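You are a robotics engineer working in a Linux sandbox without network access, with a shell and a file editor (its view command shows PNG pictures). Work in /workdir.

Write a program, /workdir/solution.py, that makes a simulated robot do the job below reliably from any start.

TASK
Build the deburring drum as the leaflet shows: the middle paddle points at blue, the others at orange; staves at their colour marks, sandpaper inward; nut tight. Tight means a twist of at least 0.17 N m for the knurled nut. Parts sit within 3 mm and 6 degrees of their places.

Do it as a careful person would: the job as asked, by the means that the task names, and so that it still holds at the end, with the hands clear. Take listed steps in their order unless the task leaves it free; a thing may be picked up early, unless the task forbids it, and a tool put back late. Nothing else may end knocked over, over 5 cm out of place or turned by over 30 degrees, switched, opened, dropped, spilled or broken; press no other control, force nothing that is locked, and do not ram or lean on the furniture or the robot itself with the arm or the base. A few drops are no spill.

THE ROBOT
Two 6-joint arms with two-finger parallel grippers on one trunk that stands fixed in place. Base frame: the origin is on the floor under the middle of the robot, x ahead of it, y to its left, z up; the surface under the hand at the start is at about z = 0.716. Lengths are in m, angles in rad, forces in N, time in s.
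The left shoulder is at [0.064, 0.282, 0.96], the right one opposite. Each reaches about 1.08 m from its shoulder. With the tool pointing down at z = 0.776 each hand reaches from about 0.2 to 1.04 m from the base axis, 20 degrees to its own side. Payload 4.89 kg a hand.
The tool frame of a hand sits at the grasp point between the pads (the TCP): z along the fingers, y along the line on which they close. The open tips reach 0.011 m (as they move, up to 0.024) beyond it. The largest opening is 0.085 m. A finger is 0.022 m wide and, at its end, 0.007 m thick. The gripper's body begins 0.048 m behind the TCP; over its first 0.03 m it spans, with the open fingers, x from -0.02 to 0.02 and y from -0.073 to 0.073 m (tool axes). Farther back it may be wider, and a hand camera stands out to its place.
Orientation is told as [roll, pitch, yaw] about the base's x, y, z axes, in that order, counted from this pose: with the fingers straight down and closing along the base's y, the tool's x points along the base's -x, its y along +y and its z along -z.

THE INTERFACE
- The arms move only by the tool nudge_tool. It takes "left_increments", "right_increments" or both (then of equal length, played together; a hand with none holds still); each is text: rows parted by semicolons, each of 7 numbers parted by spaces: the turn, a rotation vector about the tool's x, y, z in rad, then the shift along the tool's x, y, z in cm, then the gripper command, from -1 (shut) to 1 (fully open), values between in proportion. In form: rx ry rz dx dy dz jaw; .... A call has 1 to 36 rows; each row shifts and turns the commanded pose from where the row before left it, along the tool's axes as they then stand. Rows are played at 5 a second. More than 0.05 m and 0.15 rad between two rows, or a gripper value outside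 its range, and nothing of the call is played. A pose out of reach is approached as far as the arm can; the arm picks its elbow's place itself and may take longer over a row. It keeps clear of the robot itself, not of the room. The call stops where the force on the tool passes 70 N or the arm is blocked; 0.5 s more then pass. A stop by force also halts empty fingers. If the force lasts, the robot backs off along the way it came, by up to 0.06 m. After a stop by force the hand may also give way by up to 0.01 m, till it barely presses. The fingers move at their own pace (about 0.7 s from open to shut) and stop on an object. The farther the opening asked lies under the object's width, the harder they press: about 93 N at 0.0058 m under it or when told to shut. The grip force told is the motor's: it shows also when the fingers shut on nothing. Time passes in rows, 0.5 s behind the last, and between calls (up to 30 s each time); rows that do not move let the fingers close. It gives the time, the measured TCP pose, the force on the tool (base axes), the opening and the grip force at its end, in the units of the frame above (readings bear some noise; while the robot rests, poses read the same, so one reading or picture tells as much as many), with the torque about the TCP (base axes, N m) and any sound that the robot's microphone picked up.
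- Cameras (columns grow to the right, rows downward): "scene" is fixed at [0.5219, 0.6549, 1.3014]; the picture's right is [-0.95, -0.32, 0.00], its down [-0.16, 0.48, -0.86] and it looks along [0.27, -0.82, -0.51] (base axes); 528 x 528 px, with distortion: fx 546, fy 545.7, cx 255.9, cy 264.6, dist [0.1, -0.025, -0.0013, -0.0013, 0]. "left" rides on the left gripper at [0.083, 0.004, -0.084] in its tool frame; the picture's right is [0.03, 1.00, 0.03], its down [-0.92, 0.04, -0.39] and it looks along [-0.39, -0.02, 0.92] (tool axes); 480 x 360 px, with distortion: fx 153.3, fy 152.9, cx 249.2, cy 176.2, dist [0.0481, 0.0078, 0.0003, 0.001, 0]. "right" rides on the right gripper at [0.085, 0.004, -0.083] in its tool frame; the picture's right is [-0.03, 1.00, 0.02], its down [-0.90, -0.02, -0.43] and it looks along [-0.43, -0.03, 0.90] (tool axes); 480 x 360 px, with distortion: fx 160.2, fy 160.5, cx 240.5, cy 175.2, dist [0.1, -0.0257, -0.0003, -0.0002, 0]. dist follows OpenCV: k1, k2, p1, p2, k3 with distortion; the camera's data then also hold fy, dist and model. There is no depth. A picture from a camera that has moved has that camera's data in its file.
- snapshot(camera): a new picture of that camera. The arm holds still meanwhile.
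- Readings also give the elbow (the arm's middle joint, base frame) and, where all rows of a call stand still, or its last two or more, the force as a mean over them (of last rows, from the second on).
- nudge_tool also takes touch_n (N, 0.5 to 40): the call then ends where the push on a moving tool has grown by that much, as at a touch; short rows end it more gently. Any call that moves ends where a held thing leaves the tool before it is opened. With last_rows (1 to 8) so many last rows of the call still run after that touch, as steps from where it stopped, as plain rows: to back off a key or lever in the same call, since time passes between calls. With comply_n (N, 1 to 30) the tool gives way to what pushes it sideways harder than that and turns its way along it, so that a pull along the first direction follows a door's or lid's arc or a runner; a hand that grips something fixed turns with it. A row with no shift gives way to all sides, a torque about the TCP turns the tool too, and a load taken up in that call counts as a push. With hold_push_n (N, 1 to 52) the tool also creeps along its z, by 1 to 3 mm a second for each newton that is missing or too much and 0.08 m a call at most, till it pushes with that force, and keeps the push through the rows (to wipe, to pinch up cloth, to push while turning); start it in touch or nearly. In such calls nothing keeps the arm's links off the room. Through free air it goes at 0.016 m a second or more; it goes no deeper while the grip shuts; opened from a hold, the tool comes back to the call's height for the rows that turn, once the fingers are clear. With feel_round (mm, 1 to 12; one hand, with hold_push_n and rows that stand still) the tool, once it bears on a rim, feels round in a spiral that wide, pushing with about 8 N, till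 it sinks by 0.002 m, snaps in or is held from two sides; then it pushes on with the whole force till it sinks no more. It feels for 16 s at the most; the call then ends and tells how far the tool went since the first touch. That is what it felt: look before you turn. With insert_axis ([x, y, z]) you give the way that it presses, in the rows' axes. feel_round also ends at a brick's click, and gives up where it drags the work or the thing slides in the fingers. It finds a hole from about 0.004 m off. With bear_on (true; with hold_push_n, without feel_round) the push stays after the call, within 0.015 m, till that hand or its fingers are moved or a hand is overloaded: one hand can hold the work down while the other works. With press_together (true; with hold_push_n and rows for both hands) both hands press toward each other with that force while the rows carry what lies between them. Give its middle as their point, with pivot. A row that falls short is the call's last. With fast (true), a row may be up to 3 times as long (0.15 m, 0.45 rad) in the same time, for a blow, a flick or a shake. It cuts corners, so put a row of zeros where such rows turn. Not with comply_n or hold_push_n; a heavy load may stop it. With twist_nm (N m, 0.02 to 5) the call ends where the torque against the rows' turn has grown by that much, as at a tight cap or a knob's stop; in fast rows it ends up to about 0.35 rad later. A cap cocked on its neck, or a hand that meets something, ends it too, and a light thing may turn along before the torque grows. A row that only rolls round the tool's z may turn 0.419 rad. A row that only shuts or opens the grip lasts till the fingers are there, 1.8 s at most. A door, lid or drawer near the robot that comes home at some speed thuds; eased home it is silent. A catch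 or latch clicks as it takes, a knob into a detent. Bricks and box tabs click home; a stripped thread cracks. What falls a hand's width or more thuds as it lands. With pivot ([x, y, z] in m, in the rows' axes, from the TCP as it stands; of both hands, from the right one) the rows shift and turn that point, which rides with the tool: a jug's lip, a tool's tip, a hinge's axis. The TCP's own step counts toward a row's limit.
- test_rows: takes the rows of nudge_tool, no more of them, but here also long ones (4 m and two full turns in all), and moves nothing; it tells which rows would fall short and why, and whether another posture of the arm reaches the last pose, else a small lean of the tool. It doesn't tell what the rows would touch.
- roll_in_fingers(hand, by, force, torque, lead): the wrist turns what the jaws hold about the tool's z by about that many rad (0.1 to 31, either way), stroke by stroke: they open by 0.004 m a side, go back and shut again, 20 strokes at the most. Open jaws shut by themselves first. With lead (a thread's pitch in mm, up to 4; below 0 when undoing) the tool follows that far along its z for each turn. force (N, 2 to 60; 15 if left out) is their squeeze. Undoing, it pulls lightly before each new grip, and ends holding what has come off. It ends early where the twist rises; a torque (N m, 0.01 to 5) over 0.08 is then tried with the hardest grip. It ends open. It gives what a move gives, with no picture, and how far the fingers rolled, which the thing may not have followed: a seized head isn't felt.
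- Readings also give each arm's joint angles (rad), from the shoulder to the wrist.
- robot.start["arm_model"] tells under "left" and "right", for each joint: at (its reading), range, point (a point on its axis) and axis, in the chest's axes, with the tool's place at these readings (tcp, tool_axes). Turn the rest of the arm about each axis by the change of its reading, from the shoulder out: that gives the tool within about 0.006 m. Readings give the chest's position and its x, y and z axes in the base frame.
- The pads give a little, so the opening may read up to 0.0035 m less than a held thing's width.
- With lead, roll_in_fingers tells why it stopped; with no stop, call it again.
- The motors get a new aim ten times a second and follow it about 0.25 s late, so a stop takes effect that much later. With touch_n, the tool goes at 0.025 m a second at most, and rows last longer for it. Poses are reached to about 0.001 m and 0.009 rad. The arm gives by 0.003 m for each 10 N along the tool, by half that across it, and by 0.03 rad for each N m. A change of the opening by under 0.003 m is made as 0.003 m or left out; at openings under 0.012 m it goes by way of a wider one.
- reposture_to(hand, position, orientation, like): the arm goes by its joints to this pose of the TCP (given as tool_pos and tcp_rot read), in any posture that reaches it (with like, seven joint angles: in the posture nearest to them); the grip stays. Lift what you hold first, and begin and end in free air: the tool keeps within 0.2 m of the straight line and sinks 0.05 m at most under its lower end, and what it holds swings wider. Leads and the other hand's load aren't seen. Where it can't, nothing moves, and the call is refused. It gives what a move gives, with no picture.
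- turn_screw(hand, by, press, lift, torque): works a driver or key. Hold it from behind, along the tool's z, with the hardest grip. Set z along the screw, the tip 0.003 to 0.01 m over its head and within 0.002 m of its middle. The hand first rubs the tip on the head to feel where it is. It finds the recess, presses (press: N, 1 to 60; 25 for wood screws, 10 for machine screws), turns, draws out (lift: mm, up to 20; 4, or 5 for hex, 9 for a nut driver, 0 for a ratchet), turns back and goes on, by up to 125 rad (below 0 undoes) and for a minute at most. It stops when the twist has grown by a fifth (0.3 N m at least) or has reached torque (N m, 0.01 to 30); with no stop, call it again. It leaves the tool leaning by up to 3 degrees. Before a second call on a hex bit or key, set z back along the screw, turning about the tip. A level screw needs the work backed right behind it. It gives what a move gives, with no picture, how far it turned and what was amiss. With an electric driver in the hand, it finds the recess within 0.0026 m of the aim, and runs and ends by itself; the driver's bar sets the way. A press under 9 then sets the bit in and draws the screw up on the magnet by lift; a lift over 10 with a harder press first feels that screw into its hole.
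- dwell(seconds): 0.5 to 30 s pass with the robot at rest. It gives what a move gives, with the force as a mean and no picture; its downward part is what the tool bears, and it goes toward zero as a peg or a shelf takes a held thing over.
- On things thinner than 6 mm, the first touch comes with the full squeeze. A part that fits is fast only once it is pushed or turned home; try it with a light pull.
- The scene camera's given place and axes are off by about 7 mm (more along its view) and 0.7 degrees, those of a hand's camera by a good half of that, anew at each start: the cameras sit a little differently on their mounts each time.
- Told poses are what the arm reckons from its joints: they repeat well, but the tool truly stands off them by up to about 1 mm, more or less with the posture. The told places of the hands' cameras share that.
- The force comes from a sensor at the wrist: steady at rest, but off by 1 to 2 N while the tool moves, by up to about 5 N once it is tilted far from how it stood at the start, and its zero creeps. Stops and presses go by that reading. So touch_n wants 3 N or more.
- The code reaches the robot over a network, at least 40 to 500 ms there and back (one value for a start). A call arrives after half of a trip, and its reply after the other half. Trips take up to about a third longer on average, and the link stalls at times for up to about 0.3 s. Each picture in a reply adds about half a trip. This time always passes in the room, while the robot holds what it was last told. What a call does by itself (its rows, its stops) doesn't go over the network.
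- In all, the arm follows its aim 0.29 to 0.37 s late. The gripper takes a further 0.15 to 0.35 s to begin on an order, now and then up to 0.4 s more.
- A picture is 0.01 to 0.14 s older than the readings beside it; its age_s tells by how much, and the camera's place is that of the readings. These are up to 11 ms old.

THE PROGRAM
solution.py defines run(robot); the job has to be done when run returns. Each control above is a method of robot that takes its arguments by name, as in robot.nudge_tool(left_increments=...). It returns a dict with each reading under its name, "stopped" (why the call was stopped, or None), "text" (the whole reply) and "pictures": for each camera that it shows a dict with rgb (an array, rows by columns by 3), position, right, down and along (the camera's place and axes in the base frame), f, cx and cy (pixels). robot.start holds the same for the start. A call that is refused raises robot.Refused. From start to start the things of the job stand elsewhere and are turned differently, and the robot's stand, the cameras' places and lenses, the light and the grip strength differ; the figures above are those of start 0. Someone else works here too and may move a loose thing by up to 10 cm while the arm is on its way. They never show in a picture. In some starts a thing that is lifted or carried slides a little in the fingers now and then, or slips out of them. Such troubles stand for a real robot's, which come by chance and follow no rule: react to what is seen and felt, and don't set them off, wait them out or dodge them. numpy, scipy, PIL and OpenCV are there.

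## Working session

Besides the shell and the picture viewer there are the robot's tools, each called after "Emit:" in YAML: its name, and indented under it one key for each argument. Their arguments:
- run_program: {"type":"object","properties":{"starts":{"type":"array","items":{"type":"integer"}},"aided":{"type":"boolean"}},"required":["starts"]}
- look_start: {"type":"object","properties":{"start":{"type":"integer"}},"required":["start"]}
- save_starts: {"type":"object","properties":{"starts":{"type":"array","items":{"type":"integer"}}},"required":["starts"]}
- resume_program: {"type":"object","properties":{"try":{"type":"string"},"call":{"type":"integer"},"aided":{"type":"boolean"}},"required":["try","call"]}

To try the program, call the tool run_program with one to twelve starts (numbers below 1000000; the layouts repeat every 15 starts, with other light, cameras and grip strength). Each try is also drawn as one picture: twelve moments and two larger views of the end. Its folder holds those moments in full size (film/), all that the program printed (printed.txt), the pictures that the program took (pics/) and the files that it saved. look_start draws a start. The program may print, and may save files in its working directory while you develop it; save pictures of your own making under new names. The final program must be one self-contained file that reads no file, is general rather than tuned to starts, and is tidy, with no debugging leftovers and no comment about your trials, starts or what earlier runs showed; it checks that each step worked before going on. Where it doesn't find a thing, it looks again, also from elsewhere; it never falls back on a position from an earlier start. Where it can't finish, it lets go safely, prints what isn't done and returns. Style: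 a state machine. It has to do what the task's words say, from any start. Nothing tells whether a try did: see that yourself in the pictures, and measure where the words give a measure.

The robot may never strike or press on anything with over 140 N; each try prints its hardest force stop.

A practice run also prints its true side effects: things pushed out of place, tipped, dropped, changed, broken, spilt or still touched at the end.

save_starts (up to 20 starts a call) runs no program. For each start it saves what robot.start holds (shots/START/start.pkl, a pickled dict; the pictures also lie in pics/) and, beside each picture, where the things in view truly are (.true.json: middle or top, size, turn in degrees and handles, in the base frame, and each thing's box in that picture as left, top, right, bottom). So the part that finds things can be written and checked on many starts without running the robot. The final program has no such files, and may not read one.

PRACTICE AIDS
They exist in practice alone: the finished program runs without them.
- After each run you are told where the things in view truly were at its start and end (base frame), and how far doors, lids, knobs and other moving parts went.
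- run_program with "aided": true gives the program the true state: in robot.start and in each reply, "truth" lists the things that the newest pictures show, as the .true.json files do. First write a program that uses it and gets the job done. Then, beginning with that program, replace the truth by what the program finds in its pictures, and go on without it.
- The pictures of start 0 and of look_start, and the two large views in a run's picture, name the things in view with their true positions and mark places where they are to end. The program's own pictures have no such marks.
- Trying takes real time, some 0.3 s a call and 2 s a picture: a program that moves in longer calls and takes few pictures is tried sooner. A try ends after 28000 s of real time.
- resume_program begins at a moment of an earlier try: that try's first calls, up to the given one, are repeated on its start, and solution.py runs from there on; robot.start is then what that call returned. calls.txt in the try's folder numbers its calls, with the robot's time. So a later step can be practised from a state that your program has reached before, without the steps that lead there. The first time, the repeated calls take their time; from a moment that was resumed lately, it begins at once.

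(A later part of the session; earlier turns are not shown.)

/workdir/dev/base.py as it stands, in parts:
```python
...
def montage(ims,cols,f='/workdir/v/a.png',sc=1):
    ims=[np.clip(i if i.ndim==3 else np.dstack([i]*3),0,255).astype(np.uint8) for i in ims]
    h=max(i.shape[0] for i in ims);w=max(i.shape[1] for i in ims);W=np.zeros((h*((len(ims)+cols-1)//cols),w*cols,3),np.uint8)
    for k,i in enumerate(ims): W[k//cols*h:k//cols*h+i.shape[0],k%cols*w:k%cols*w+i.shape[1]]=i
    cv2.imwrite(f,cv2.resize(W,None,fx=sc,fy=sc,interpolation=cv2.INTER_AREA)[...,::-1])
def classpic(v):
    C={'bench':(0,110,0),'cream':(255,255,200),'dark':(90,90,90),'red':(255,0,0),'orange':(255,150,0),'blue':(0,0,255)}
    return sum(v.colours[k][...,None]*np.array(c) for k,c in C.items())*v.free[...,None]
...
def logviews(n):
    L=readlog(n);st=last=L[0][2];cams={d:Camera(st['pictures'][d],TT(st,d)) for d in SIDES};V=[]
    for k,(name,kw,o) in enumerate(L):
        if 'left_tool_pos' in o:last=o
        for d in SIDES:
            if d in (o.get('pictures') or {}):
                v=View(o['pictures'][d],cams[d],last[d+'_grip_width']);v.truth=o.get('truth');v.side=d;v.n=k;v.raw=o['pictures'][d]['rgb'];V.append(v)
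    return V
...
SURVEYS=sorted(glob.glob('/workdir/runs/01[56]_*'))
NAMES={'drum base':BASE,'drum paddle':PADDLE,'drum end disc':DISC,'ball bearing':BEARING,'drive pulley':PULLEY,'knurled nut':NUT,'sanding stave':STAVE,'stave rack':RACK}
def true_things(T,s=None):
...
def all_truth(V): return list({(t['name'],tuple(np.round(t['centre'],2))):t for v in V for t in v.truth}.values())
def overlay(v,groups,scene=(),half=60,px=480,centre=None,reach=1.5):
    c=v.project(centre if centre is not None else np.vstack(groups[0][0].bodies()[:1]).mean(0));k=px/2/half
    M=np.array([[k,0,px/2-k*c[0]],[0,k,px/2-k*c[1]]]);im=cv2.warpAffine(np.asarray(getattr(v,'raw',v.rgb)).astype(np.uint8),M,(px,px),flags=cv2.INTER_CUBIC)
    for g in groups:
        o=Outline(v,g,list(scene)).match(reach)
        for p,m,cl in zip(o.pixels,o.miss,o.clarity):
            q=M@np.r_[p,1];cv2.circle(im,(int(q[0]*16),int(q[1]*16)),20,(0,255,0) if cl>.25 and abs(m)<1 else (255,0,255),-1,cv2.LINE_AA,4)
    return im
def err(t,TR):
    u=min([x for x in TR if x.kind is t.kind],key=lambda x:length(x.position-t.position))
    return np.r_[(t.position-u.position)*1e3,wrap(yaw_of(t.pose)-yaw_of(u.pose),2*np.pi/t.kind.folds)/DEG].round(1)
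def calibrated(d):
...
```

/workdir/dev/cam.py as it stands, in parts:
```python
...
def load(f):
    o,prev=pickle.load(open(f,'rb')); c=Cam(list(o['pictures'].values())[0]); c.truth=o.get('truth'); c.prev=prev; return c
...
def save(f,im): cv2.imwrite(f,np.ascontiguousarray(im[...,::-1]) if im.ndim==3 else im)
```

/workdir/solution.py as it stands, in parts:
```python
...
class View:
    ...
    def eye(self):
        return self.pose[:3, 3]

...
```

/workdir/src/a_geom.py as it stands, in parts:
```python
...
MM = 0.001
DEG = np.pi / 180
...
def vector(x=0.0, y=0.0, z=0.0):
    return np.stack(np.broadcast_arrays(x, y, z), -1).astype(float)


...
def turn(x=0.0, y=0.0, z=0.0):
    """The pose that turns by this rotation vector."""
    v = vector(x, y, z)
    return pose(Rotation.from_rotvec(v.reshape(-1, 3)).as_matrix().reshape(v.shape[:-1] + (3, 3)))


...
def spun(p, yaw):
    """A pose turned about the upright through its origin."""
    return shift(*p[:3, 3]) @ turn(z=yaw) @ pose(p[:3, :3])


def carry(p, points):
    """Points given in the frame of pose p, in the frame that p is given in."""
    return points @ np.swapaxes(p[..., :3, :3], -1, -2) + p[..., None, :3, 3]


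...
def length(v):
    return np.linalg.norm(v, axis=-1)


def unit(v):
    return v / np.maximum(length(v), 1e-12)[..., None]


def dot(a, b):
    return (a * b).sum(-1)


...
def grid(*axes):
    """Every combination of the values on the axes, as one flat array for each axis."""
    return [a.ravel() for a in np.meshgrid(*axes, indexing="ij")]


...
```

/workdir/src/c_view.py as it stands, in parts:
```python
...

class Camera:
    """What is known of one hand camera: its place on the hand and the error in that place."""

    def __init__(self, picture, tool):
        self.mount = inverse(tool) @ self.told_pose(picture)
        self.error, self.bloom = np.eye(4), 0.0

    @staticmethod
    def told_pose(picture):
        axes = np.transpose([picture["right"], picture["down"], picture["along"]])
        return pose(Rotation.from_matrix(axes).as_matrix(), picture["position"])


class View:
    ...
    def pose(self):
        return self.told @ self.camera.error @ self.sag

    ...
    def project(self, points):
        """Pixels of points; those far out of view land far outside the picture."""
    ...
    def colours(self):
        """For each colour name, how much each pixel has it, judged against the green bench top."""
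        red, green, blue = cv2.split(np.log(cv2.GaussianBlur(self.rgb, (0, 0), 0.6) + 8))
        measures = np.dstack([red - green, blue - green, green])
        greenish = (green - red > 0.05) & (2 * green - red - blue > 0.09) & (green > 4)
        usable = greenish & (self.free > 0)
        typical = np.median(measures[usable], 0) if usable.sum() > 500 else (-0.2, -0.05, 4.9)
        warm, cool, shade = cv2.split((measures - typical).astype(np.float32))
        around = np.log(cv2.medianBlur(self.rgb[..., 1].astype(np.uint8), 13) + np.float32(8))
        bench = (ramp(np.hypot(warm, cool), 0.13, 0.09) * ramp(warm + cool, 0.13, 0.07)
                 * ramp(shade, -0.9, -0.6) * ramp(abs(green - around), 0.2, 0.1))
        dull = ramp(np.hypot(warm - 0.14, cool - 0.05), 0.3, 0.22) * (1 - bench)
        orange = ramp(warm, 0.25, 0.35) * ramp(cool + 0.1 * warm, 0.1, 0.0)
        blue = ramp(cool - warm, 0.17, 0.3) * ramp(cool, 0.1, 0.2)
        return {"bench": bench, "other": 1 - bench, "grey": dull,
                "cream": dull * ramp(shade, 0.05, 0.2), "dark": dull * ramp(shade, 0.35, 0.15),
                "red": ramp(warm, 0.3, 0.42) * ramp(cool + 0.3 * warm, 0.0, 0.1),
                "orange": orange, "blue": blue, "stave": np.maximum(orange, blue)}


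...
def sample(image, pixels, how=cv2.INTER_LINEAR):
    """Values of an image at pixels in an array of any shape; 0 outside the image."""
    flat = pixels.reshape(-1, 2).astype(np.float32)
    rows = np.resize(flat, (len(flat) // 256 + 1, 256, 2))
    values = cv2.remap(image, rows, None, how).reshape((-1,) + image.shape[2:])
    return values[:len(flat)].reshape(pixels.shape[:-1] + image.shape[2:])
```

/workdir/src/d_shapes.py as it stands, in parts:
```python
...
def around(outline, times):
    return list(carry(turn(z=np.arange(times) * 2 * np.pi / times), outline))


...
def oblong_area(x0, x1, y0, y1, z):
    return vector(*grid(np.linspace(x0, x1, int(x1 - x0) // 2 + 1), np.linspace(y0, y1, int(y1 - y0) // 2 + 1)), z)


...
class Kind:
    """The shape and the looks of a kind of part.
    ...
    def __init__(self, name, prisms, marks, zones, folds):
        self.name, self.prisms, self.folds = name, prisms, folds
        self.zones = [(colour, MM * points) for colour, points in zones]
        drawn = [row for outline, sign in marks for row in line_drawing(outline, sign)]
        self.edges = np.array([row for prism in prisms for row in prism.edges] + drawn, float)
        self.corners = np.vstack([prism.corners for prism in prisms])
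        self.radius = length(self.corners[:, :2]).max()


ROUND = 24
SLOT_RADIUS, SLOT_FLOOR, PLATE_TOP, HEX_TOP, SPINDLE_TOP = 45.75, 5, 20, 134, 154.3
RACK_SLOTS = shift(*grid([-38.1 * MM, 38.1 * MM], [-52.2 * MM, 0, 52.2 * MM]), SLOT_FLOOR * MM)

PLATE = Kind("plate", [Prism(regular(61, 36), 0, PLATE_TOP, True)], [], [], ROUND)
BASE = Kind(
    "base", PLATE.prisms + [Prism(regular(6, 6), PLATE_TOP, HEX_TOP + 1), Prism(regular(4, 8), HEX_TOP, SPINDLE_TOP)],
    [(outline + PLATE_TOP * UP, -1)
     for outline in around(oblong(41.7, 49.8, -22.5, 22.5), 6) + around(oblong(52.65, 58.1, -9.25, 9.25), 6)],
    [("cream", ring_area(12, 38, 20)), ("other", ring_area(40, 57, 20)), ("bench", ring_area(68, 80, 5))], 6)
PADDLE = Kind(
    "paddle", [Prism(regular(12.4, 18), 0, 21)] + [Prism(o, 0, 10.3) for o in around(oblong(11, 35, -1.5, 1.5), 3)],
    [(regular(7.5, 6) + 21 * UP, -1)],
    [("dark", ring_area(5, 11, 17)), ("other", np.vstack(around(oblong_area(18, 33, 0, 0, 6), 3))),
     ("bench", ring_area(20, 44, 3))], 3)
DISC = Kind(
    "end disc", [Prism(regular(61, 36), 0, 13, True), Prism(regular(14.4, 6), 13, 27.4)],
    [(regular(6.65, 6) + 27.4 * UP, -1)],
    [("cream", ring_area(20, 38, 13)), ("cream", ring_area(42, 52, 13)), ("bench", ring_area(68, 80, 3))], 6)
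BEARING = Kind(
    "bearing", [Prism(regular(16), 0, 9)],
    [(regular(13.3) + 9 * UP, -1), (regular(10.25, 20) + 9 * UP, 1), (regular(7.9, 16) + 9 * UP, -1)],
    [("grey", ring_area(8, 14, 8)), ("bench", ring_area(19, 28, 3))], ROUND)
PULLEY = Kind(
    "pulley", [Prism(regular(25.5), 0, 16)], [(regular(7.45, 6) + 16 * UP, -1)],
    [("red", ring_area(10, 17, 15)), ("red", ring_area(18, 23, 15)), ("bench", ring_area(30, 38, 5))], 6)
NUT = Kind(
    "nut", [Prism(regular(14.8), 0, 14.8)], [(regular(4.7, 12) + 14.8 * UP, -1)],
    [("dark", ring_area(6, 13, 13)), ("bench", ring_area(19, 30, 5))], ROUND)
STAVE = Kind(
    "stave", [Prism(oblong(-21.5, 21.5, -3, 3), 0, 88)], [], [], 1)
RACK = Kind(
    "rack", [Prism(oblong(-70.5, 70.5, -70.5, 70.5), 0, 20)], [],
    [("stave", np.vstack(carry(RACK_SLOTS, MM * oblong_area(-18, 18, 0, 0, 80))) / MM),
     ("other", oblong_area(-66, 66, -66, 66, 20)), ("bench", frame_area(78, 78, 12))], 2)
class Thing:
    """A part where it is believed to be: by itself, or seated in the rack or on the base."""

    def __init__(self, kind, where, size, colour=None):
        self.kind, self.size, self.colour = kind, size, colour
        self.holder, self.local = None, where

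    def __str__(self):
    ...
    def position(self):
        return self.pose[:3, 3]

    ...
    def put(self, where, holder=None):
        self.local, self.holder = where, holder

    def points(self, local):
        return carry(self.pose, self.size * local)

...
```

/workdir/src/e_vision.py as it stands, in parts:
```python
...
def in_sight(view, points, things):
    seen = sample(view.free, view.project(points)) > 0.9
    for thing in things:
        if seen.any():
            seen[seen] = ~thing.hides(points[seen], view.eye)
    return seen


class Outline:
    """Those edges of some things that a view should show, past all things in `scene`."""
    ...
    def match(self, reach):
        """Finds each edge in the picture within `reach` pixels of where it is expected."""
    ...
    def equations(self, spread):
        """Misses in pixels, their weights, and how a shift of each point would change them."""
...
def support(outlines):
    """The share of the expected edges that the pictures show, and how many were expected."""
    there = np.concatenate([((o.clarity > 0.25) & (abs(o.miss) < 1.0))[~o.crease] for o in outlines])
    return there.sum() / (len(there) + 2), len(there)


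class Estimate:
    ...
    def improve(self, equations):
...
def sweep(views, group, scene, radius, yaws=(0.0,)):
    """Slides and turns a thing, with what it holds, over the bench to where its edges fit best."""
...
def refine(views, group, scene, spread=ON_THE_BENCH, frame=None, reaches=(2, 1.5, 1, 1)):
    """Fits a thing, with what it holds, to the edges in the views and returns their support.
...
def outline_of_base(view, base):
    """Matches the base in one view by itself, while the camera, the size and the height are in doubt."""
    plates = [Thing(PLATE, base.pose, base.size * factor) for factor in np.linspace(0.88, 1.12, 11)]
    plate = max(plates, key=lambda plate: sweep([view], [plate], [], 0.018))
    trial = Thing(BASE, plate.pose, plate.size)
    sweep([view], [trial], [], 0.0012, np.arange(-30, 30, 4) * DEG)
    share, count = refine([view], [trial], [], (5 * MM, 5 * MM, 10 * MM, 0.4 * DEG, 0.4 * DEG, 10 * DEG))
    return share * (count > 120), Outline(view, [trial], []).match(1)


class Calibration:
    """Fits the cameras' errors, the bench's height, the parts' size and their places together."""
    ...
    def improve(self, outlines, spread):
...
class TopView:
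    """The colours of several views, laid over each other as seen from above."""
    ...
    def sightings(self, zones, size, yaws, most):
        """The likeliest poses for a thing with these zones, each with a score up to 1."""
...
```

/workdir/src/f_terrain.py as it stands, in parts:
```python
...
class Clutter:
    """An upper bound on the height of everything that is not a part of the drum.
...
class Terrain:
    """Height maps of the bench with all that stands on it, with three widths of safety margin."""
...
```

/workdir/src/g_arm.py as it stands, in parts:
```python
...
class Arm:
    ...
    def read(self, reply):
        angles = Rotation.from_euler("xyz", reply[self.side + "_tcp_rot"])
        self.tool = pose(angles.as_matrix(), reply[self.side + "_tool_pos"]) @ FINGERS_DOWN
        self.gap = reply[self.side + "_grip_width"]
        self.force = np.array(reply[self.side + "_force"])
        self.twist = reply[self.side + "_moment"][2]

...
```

View /workdir/v/a.png

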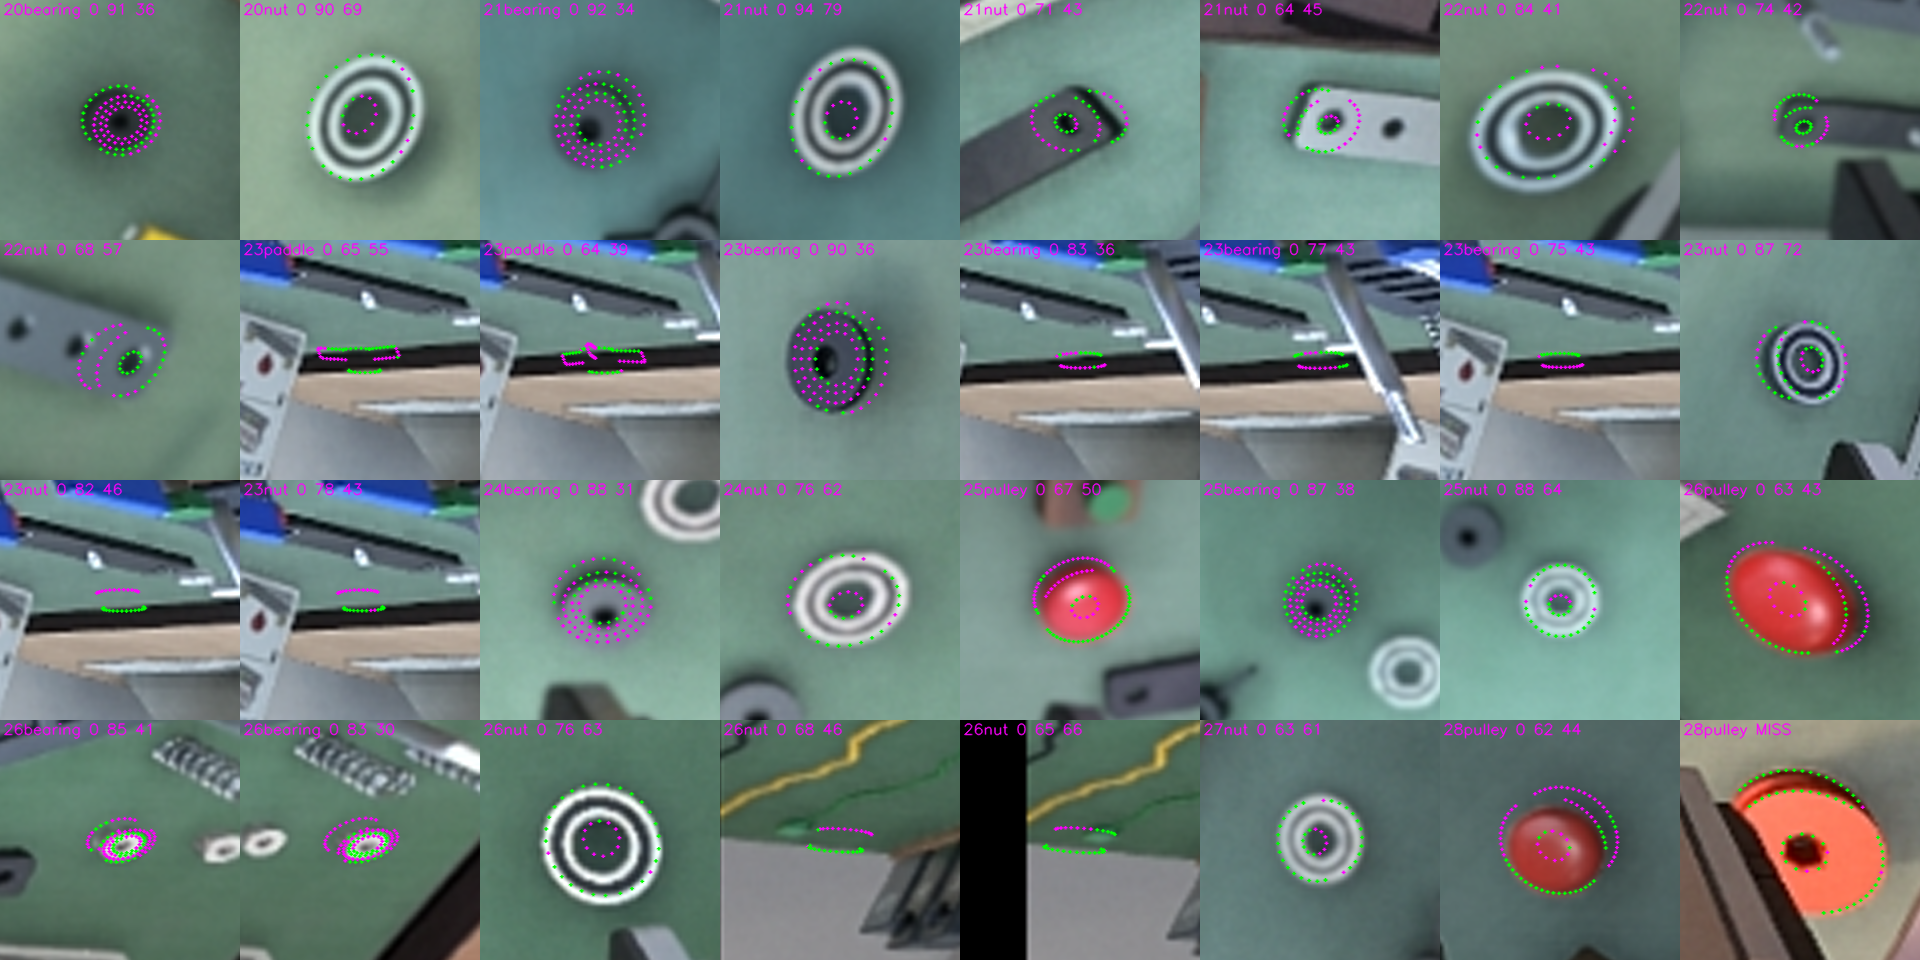

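```bash
cd /workdir && export OMP_NUM_THREADS=1 OPENBLAS_NUM_THREADS=1 && python - <<'E'
p='src/c_view.py';s=open(p).read()
a=s.index("        greenish = ");b=s.index("        warm, cool, shade")
s=s[:a]+'''        pixels = self.project(BENCH_AHEAD[length(BENCH_AHEAD - self.eye) < 0.6])
        ahead = np.vstack([sample(measures, pixels)[sample(self.free, pixels) > 0.9], (-0.2, -0.05, 4.9)])
        greenness = -ahead[:, 0] - ahead[:, 1]
        typical = np.median(ahead[greenness >= np.percentile(greenness, 80) - 0.08], 0)
'''+s[b:]
s=s.replace('''class Camera:''','''TOLD_HEIGHT = 0.716
BENCH_AHEAD = vector(*grid(np.arange(0.66, 1.0, 0.01), np.arange(-0.7, 0.7, 0.01)), TOLD_HEIGHT)


class Camera:''')
open(p,'w').write(s)
E
cat > src/h_bench.py <<'E'


# ------------------------------------------------------- what is on the bench

FITS = 0.55
NEEDED = {BASE: 1, DISC: 1, RACK: 1, PULLEY: 1, PADDLE: 3, BEARING: 1, NUT: 1}


def clearest(views, thing, scene, most=3):
    """The views that show a thing best: near, from above and unhidden."""
    top = thing.points(thing.kind.corners[thing.kind.corners[:, 2] > 0])
    usable = [view for view in views if length(view.eye - thing.position) < 0.55
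              and unit(view.eye - thing.position)[2] > 0.5 and in_sight(view, top, scene).mean() > 0.6]
    return sorted(usable, key=lambda view: length(view.eye - thing.position) ** 2 / (view.eye - thing.position)[2])[:most]


def tint(view, points, scene):
    """The middle log colour of those points that a view shows, or None if it shows too few."""
    seen = in_sight(view, points, scene)
    return np.median(np.log(sample(view.rgb, view.project(points[seen])) + 8), 0) if seen.mean() > 0.4 else None


class Bench:
    """What is known of the bench: its height, the parts on it and what else is in the way."""

    def __init__(self):
        self.height, self.size = TOLD_HEIGHT, 1.0
        self.things = []
        self.clutter = Clutter(self.height)

    def all(self, kind):
        return [thing for thing in self.things if thing.kind is kind]

    def group(self, thing):
        """A thing and all that it holds."""
        return [thing] + [other for other in self.things if other.holder is thing]

    def bodies(self, without=()):
        return [body for thing in self.things if thing not in without for body in thing.bodies()]

    def terrain(self, without=()):
        return Terrain(self.height, self.clutter, self.bodies(without))

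    def calibrate(self, views):
        calibration = Calibration(views, self.things)
        for reach in (1.5, 1, 1):
            calibration.improve([Outline(view, self.group(thing), self.things).match(reach)
                                 for thing in calibration.places
                                 for view in clearest(views, thing, [], len(views))], 0.7 * reach)
        self.height, self.size = self.things[0].position[2], self.things[0].size

    def search(self, kind, top_view, contents=()):
        """Fitted things of this kind, the likeliest first, that the views show where nothing else is known."""
        yaws = np.arange(0, 360 / kind.folds, 8) * DEG
        found = []
        for score, where in top_view.sightings(kind.zones, self.size, yaws if kind.folds < 6 else [0], 14):
            thing = Thing(kind, where, self.size)
            if any(length(other.position - thing.position) < 0.7 * other.kind.radius for other in self.things):
                continue
            group = [thing] + [Thing(part.kind, part.local, self.size, holder=thing) for part in contents]
            views = clearest(top_view.views, thing, self.things)
            if views and score > 0.25:
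                sweep(views, group, self.things, 0.004 + 0.08 * kind.radius, kind.trial_yaws)
                share = refine(views, group, self.things)
                if share > FITS:
                    found.append((score * share, thing))
        return [thing for _, thing in sorted(found, key=lambda pair: -pair[0])]

    def turn_to_orange(self, base, views):
        """Turns the model of the base so that its x axis points at an orange mark."""
        votes = 0
        for view, (k, mark) in itertools.product(views, enumerate(around(MARK_AREA, 6))):
            colour = tint(view, base.points(mark), self.things)
            if colour is not None:
                votes += (-1) ** k * (colour[0] - colour[2])
        if votes < 0:
            base.put(spun(base.pose, 60 * DEG))
        return abs(votes)

    def read_stave(self, stave, views):
        """Sets a stave's colour and turns its model's y toward the sandpaper. Returns how sure that is."""
        warmth, changes, weights = 0, np.zeros(2), np.full(2, 0.3)
        for view, face in itertools.product(views, (0, 1)):
            strips = [stave.points(carry(turn(z=face * np.pi), strip)) for strip in STAVE_STRIPS]
            bare, papered = (tint(view, strip, self.things) for strip in strips)
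            way = view.eye - strips[1].mean(0)
            fineness = (-1) ** face * (way @ stave.pose[:3, 1]) / length(way) ** 2
            if bare is not None and papered is not None and fineness > 0.9:
                warmth += fineness * (bare[0] - bare[2])
                change = (bare - papered) @ (1, 0, -1) / (bare[0] - bare[2])
                changes[face] += fineness ** 2 * length(bare - papered)
                weights[face] += fineness ** 2
                stave.log.append((face, fineness, bare, papered))  #DBG
        stave.colour = "orange" if warmth > 0 else "blue"
        front, back = changes / weights
        return front, back
E
python - <<'E'
p='/workdir/src/d_shapes.py';s=open(p).read()
s=s.replace('''    def __init__(self, kind, where, size, colour=None):
        self.kind, self.size, self.colour = kind, size, colour
        self.holder, self.local = None, where
''','''    def __init__(self, kind, where, size, colour=None, holder=None):
        self.kind, self.size, self.colour = kind, size, colour
        self.holder, self.local = holder, where
        self.log = []  #DBG
''')
s=s.replace('''        self.radius = length(self.corners[:, :2]).max()
''','''        self.radius = length(self.corners[:, :2]).max()
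        self.trial_yaws = [0] if folds == ROUND else np.linspace(-28, 28, 5 + int(self.radius / 0.006)) * DEG
''')
s=s.replace('''PLATE = Kind(''','''MARK_AREA = MM * oblong_area(55.4, 55.4, -6, 6, PLATE_TOP)
STAVE_STRIPS = [MM * vector(np.arange(-14, 15, 2), 3, z) for z in (79.5, 59)]

PLATE = Kind(''').replace("SLOT_FLOOR * MM)\n\nMARK","SLOT_FLOOR * MM)\nMARK")
open(p,'w').write(s)
p='/workdir/src/e_vision.py';s=open(p).read()
s=s.replace('''    """The share of the expected edges that the pictures show, and how many were expected."""''','''    """The share of the expected edges that the pictures show; it is low where few were expected."""''')
s=s.replace("return there.sum() / (len(there) + 2), len(there)","return there.sum() / (len(there) + 4)")
s=s.replace("share, count = refine([view], [trial]","share = refine([view], [trial]").replace("return share * (count > 120), Outline(view, [trial], []).match(1)","outline = Outline(view, [trial], []).match(1)\n    return share * (len(outline.points) > 120), outline")
open(p,'w').write(s)
E
cat > dev/t_find.py <<'E'
exec(open('/workdir/dev/base.py').read())
ims=[];LOG=[]
for d in SURVEYS:
    V,TR,b=calibrated(d);t0=time.time();B=Bench();B.things=[b];B.height,B.size=b.position[2],b.size
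    line=d[-2:]+' %.0f'%B.turn_to_orange(b,V[2:]);top=TopView(V,B.height)
    for k in list(NEEDED)[1:]:
        C=[Thing(STAVE,p,B.size) for p in RACK_SLOTS] if k is RACK else []
        F=B.search(k,top,C);B.things+=F[:NEEDED[k]];line+=' %s%+d'%(k.name[-4:],len(F)-NEEDED[k]) if len(F)!=NEEDED[k] else ''
        for c in C:c.holder=F[0];B.things.append(c)
    t1=time.time();e0=[V[i].camera.error.copy() for i in(0,1)];B.calibrate(V)
    line+=' err '+' '.join('%.1f'%length(err(t,TR)[:2]) for t in B.things)+' z %.1f s %.3f'%(err(b,TR)[2],B.size/TR[0].size)
    print(line,'%.1f %.1fs'%(t1-t0,time.time()-t1),*[((V[i].camera.error-e0[i])[:3,3]*1e3).round(1) for i in(0,1)])
    line='    '
    for t in B.all(STAVE):
        u=min([x for x in TR if x.kind is STAVE],key=lambda x:length(x.position-t.position));fl=int(u.pose[:3,1]@t.pose[:3,1]<0)
        r=B.read_stave(t,V);line+=' %s %.2f/%.2f'%(t.colour[0],r[fl],r[1-fl]);LOG+=[(t.colour=='orange',f==fl,w,*a,*p) for f,w,a,p in t.log]
    print(line)
    r=B.all(RACK)[0];ims.append(overlay(clearest(V,r,[])[0],[B.group(r)],half=80))
    pickle.dump(([(t.kind.name,t.local,t.holder is not None) for t in B.things],B.size,[(v.camera.error,v.camera.bloom,v.sag) for v in V]),open(d+'/full.pkl','wb'))
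montage(ims[:8],4);np.save('/tmp/stave.npy',np.array(LOG,float))
E
python dev/t_find.py
```

```text
20 30 err 0.9 1.6 0.8 0.2 0.3 0.9 0.7 0.6 0.2 0.9 0.6 0.5 0.7 1.2 1.5 z 0.3 s 1.001 4.4 0.5s [-0.4  0.2 -0.4] [0.5 0.7 0.3]
     o 0.96/0.00 o 0.00/0.20 b 0.00/0.04 o 0.90/0.00 b 0.82/0.00 b 0.70/0.00
21 40 err 0.9 1.9 0.5 0.5 0.5 0.7 0.6 0.6 0.4 0.8 1.2 1.4 1.2 1.8 1.2 z 0.9 s 1.002 4.3 0.5s [ 0.2 -0.2  0.1] [-0.3 -0.1  0.8]
     o 1.03/0.00 o 0.91/0.00 b 0.00/0.03 o 0.85/0.00 b 0.84/0.00 b 0.77/0.00
22 38 nut+2 err 0.1 0.5 1.0 1.0 0.6 0.3 0.9 0.8 0.5 0.8 0.7 0.5 0.6 1.0 0.4 z -0.9 s 1.006 4.2 0.5s [ 0.2 -0.1  0.2] [0.6 0.1 0.6]
     b 0.00/0.03 o 1.00/0.21 o 0.73/0.29 o 0.00/0.07 b 0.57/0.00 b 0.00/0.09
23 46 err 0.5 0.8 0.8 0.4 0.8 0.5 0.6 0.9 0.4 0.5 0.7 0.4 0.2 0.7 0.6 z -0.6 s 1.004 4.4 0.6s [ 0.4 -0.   0.3] [ 0.7 -0.4  0.5]
     o 0.96/0.00 b 0.00/0.07 o 0.93/0.00 o 0.90/0.00 b 0.83/0.00 b 0.78/0.00
24 35 err 0.7 1.0 1.5 0.4 1.3 1.2 0.9 0.8 1.6 0.6 0.4 0.3 1.1 0.6 0.3 z -1.1 s 1.003 4.4 0.5s [ 1.  -0.5  0.9] [ 1.1 -0.9  0.7]
     b 0.00/0.03 b 0.00/0.02 o 0.81/0.02 o 0.00/0.08 o 0.00/0.10 b 0.00/0.04
25 29 err 0.5 1.0 0.7 0.3 0.1 0.1 0.4 0.5 0.7 0.9 0.7 0.9 0.6 0.7 0.5 z -0.1 s 1.004 4.6 0.6s [ 0.9 -1.3  0.1] [-0.2 -0.3  0.5]
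     b 0.73/0.04 o 0.94/0.15 b 0.76/0.09 b 0.00/0.06 o 0.00/0.16 o 0.89/0.08
26 47 nut+1 err 0.6 0.3 1.0 1.1 0.9 0.7 1.3 1.1 1.8 0.6 0.3 0.4 0.9 0.5 0.2 z -0.2 s 1.006 4.2 0.5s [ 1.1  0.1 -0.2] [0.1 0.  0.4]
     o 1.16/0.00 o 1.07/0.00 b 0.76/0.03 b 0.88/0.00 b 0.00/0.07 o 0.84/0.00
27 42 lley+1 err 0.7 1.0 0.9 0.6 1.1 0.8 0.9 1.4 1.1 0.4 0.7 0.6 0.6 0.8 1.6 z 0.3 s 1.004 4.4 0.5s [ 0.1 -0.2  0. ] [-0.1 -0.3  0.4]
     o 0.00/0.09 b 0.00/0.04 b 0.77/0.06 o 0.00/0.13 o 0.00/0.11 b 0.71/0.07
28 37 lley-1 err 0.6 0.7 0.4 0.7 0.4 0.7 1.0 0.5 0.1 0.3 0.1 0.6 0.6 0.5 z 0.1 s 1.004 4.1 0.5s [ 0.2 -0.5  0. ] [ 0.7 -0.3  0.3]
     o 1.04/0.00 b 0.00/0.05 o 0.85/0.00 b 0.74/0.00 b 0.00/0.05 o 0.00/0.03
29 41 err 0.6 1.6 0.6 0.7 0.6 0.6 0.8 0.1 0.6 0.4 0.9 1.5 0.8 0.4 0.9 z 0.3 s 0.999 4.4 0.5s [ 0.1 -0.9  0. ] [-0.3 -0.7  0.4]
     b 0.98/0.00 o 0.00/0.11 b 0.00/0.03 b 0.00/0.08 o 0.00/0.12 o 0.00/0.09
30 32 err 0.2 0.2 0.5 0.3 0.4 0.3 0.9 0.4 0.8 0.9 0.6 0.3 0.4 0.1 0.8 z 0.1 s 1.004 4.4 0.6s [-0.2 -0.3  0.2] [0.2 0.1 0.6]
     o 0.96/0.00 b 0.00/0.04 o 0.88/0.00 o 0.00/0.33 b 0.82/0.00 b 0.75/0.00
31 46 err 0.4 0.5 0.9 0.6 0.3 0.2 0.4 0.4 0.5 0.8 1.3 0.8 0.5 0.8 0.6 z -0.9 s 1.004 5.0 0.5s [-0.3 -0.2  0.1] [-0.5 -0.2  0.4]
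     b 0.00/0.06 o 1.25/0.00 o 0.00/0.04 b 0.00/0.04 b 0.81/0.00 o 0.00/0.04
34 36 err 0.7 0.6 0.6 1.4 0.4 0.6 0.9 1.1 0.9 0.5 0.4 0.4 0.4 0.2 0.1 z -0.4 s 1.007 4.0 0.5s [-0.1 -0.1  0.1] [0.5 0.  0.5]
     o 0.94/0.05 b 0.88/0.07 o 0.82/0.21 b 0.00/0.05 b 0.77/0.06 o 0.96/0.40
```

View /workdir/v/a.png

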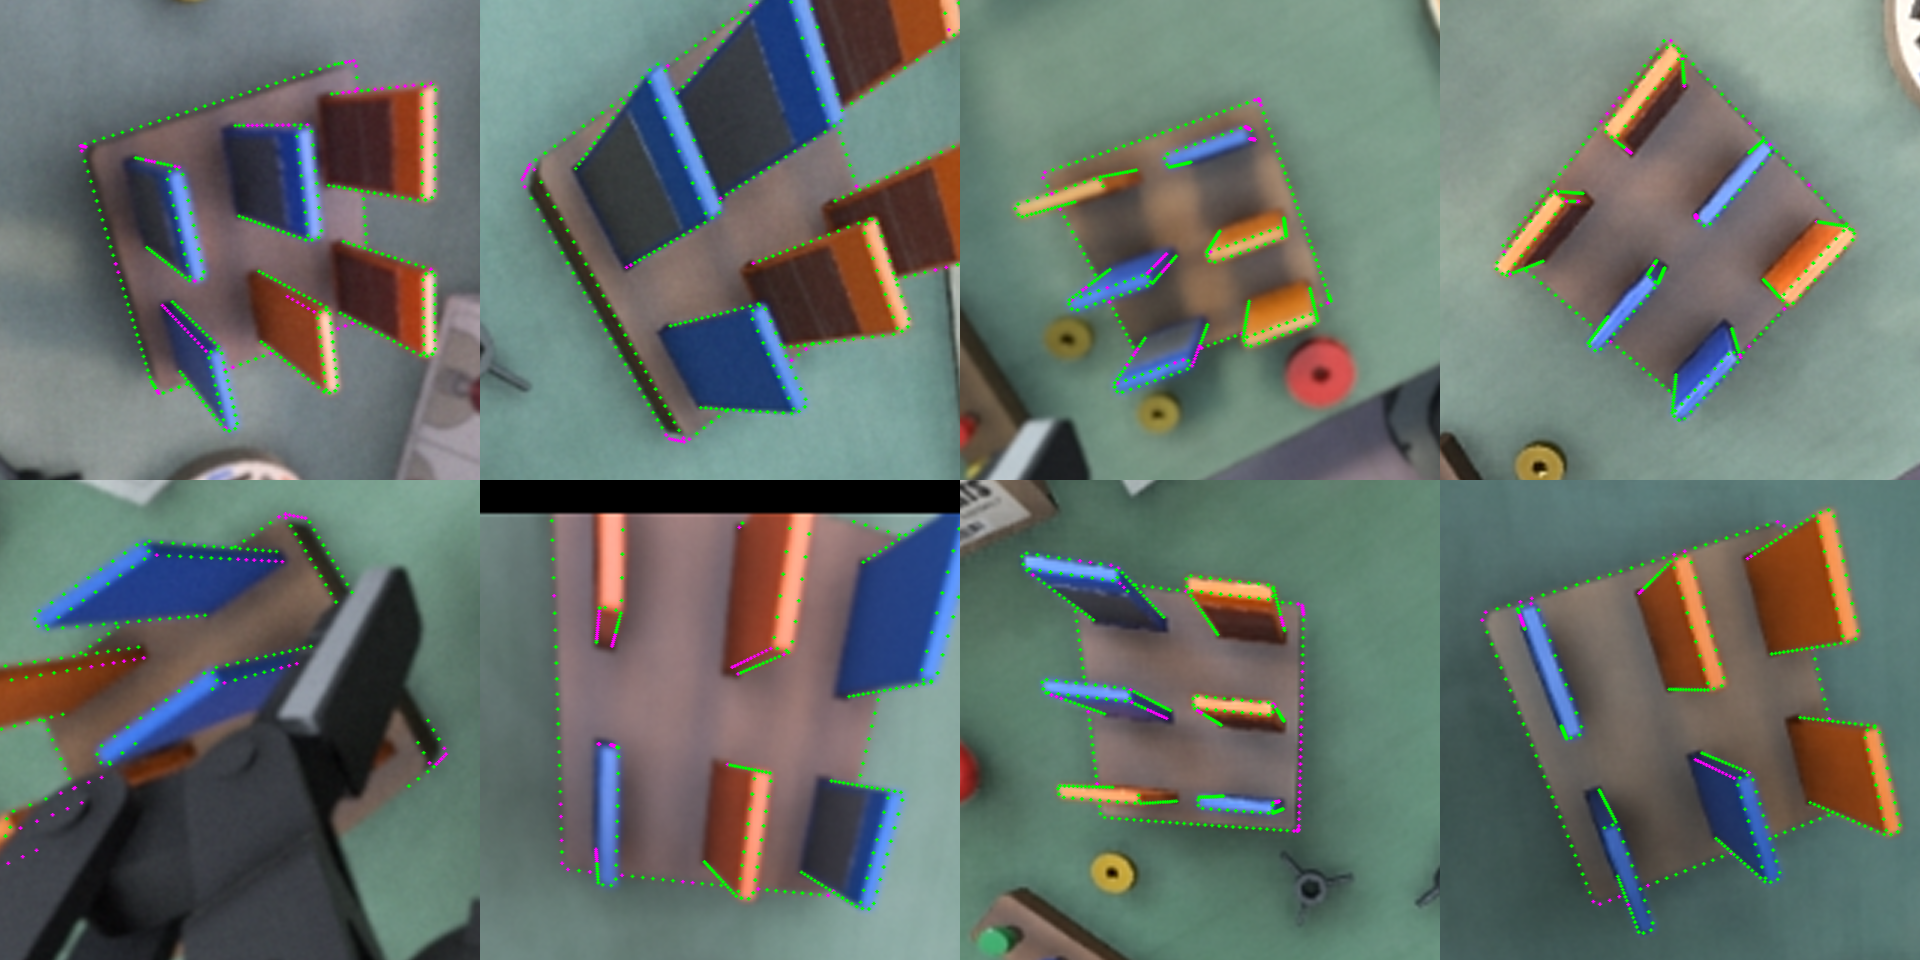

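```bash
cd /workdir && export OMP_NUM_THREADS=1 OPENBLAS_NUM_THREADS=1 && cat >> dev/base.py <<'E'
def full(d):
    V=logviews(d);T,s,E=pickle.load(open(d+'/full.pkl','rb'));B=Bench();K={k.name:k for k in NAMES.values()}
    for v,e in zip(V,E):v.camera.error,v.camera.bloom,v.sag=e
    for n,p,h in T:B.things.append(Thing(K[n],p,s,holder=B.all(RACK)[0] if h else None))
    B.size,B.height=s,B.things[0].position[2];return V,B
E
cat > dev/t_dim.py <<'E'
exec(open('/workdir/dev/base.py').read())
L=np.load('/tmp/stave.npy');ch=((L[:,3:6]-L[:,6:9])@[1,0,-1])/(L[:,3]-L[:,5])
for o in(0,1):
    for f in(0,1): m=(L[:,0]==o)&(L[:,1]==f);print('orange',o,'paper',f,np.percentile(ch[m],[0,2,10,50,90,98,100]))
D=[full(d) for d in SURVEYS]
# per kind: radial scale and height of each group of edges
def key(k,p):
    r=np.hypot(*p[:2])*1e3;z=round(p[2]*1e3,1)
    if k is STAVE: return ('side',) if 0<z<88 else ('top long' if abs(p[0])<.0214 else 'top short',)
    if k is BASE and z==20: 
        a=(np.array(around(vector([1.],0),6))[:,0]@p).max()*1e3
        return ('rim' if r>60 else 'hex' if r<10 else {41.7:'slot in',49.8:'slot out',52.6:'mark in',52.7:'mark in',58.1:'mark out'}.get(round(a,1),'ends'),)
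    if k is PADDLE: return (z,'bore' if r<9 else 'hub' if r<12.7 else 'tip' if r>34.9 else 'blade') if z in(0,21,10.3) else ('v',)
    if k is RACK: return (z,) if z in (0,20) else ('v',)
    return (z,int(r+.5) if k is BEARING else 'in' if r<9 else 'mid' if r<20 else 'out')
A={}
for V,B in D:
    for t in B.things:
        for v in clearest(V,t,B.things,8):
            o=Outline(v,[t],B.things).match(1.5);m,w,sl=o.equations(1.);rad=unit(o.local*[1,1,0])
            if t.kind is STAVE: rad=np.where((abs(o.local[:,:1])<.0214),np.sign(o.local)*[0,1,0],np.sign(o.local)*[1,0,0])
            if t.kind is PADDLE:
                ax=np.array(around(vector([1.],0),3))[:,0];ax=ax[(o.local@ax.T).argmax(1)];r=length(o.local[:,:2]);bl=(r>.0127)&(r<.0349);rad[bl]=unit(o.local*[1,1,0]-ax*dot(ax,o.local)[:,None])[bl]
            J=np.c_[dot(sl,rad@t.pose[:3,:3].T),sl[:,2]]*MM
            for p,j,mm,ww in zip(o.local,J,m,w):A.setdefault((t.kind.name,)+key(t.kind,p),[]).append((*j,mm,ww))
for k in sorted(A,key=str):
    a=np.array(A[k]);J=a[:,:2];w=a[:,3];x=np.linalg.solve(J.T*w@J+np.eye(2),J.T@(w*a[:,2]));print(k,len(a),'w %.1f'%w.mean(),x.round(2))
V,B=D[8];t=[t for t in true_things(all_truth(V)) if t.kind is PULLEY][0];print(t.position)
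W=sorted(V,key=lambda v:length(v.eye-t.position));print([(v.n,round(length(v.eye-t.position),2),round(in_sight(v,t.points(t.kind.corners),[]).mean(),1)) for v in W])
montage([x for v in (V[1],V[8]) for x in (v.raw,classpic(v))],4)
E
python dev/t_dim.py
```

```text
orange 0 paper 0 [-0.041 -0.03  -0.005  0.032  0.082  0.121  0.167]
orange 0 paper 1 [0.586 0.64  0.8   0.899 1.035 1.168 1.188]
orange 1 paper 0 [-0.604 -0.21  -0.031  0.012  0.08   0.685  1.14 ]
orange 1 paper 1 [0.454 0.495 0.594 0.68  0.756 0.812 1.208]
('base', 'ends') 4791 w 3.7 [0.26 0.02]
('base', 'hex') 556 w 3.5 [0.34 0.28]
('base', 'mark in') 2992 w 3.6 [0.07 0.29]
('base', 'mark out') 3003 w 3.6 [-0.12  0.22]
('base', 'rim') 10851 w 3.9 [0.13 0.02]
('base', 'slot in') 5362 w 3.6 [ 0.36 -0.33]
('base', 'slot out') 5398 w 3.7 [-0.22 -0.26]
('base', np.float64(135.0), 'in') 943 w 1.8 [ 0.01 -0.01]
('base', np.float64(154.3), 'in') 659 w 1.3 [-0.55 -0.28]
('bearing', np.float64(0.0), 16) 1217 w 2.8 [-0.62 -0.67]
('bearing', np.float64(9.0), 10) 1929 w 3.0 [-0.38  0.01]
('bearing', np.float64(9.0), 13) 2684 w 3.5 [0.22 0.37]
('bearing', np.float64(9.0), 16) 1774 w 2.9 [-0.04 -0.53]
('bearing', np.float64(9.0), 8) 1543 w 2.9 [-0.7  -0.53]
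('end disc', np.float64(13.0), 'mid') 1229 w 3.2 [0.3  0.14]
('end disc', np.float64(13.0), 'out') 9112 w 3.9 [0.08 0.01]
('end disc', np.float64(27.4), 'in') 1053 w 3.8 [-0.02  0.31]
('end disc', np.float64(27.4), 'mid') 2122 w 1.7 [-0.24 -0.72]
('nut', np.float64(0.0), 'mid') 1019 w 2.1 [-0.35  0.33]
('nut', np.float64(14.8), 'in') 929 w 3.5 [-0.33 -0.32]
('nut', np.float64(14.8), 'mid') 1646 w 2.8 [-0.11  0.26]
('paddle', 'v') 2486 w 3.4 [ 0.21 -0.  ]
('paddle', np.float64(-0.0), 'blade') 5041 w 3.1 [0.71 0.74]
('paddle', np.float64(-0.0), 'tip') 337 w 3.8 [0.13 0.82]
('paddle', np.float64(0.0), 'hub') 1853 w 3.6 [0.1 0.2]
('paddle', np.float64(10.3), 'blade') 5397 w 2.4 [ 0.14 -0.  ]
('paddle', np.float64(10.3), 'tip') 565 w 3.2 [0.13 0.01]
('paddle', np.float64(21.0), 'bore') 3420 w 3.1 [-0.28 -0.34]
('paddle', np.float64(21.0), 'hub') 4252 w 2.1 [0.04 0.11]
('pulley', np.float64(-0.0), 'out') 1836 w 3.6 [ 0.01 -0.21]
('pulley', np.float64(16.0), 'in') 901 w 3.3 [-0.37 -0.57]
('pulley', np.float64(16.0), 'out') 3285 w 3.3 [-0.07  0.19]
('rack', 'v') 672 w 1.2 [-1.1 -0. ]
('rack', np.float64(0.0)) 1871 w 3.0 [-0.04  1.  ]
('rack', np.float64(20.0)) 3510 w 1.9 [-0.69  0.3 ]
('stave', 'side') 12465 w 2.9 [-0.16  0.  ]
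('stave', 'top long') 5655 w 2.8 [-0.23  0.04]
('stave', 'top short') 1440 w 2.6 [-0.01 -0.18]
[ 0.541 -0.244  0.724]
[(9, np.float64(0.23), np.float64(0.0)), (20, np.float64(0.26), np.float64(0.0)), (7, np.float64(0.28), np.float64(0.0)), (26, np.float64(0.33), np.float64(0.6)), (18, np.float64(0.37), np.float64(1.0)), (24, np.float64(0.39), np.float64(0.5)), (22, np.float64(0.39), np.float64(1.0)), (0, np.float64(0.4), np.float64(1.0)), (13, np.float64(0.4), np.float64(1.0)), (11, np.float64(0.42), np.float64(1.0)), (5, np.float64(0.46), np.float64(0.6)), (16, np.float64(0.47), np.float64(1.0)), (3, np.float64(0.49), np.float64(1.0)), (0, np.float64(0.55), np.float64(0.0))]
```

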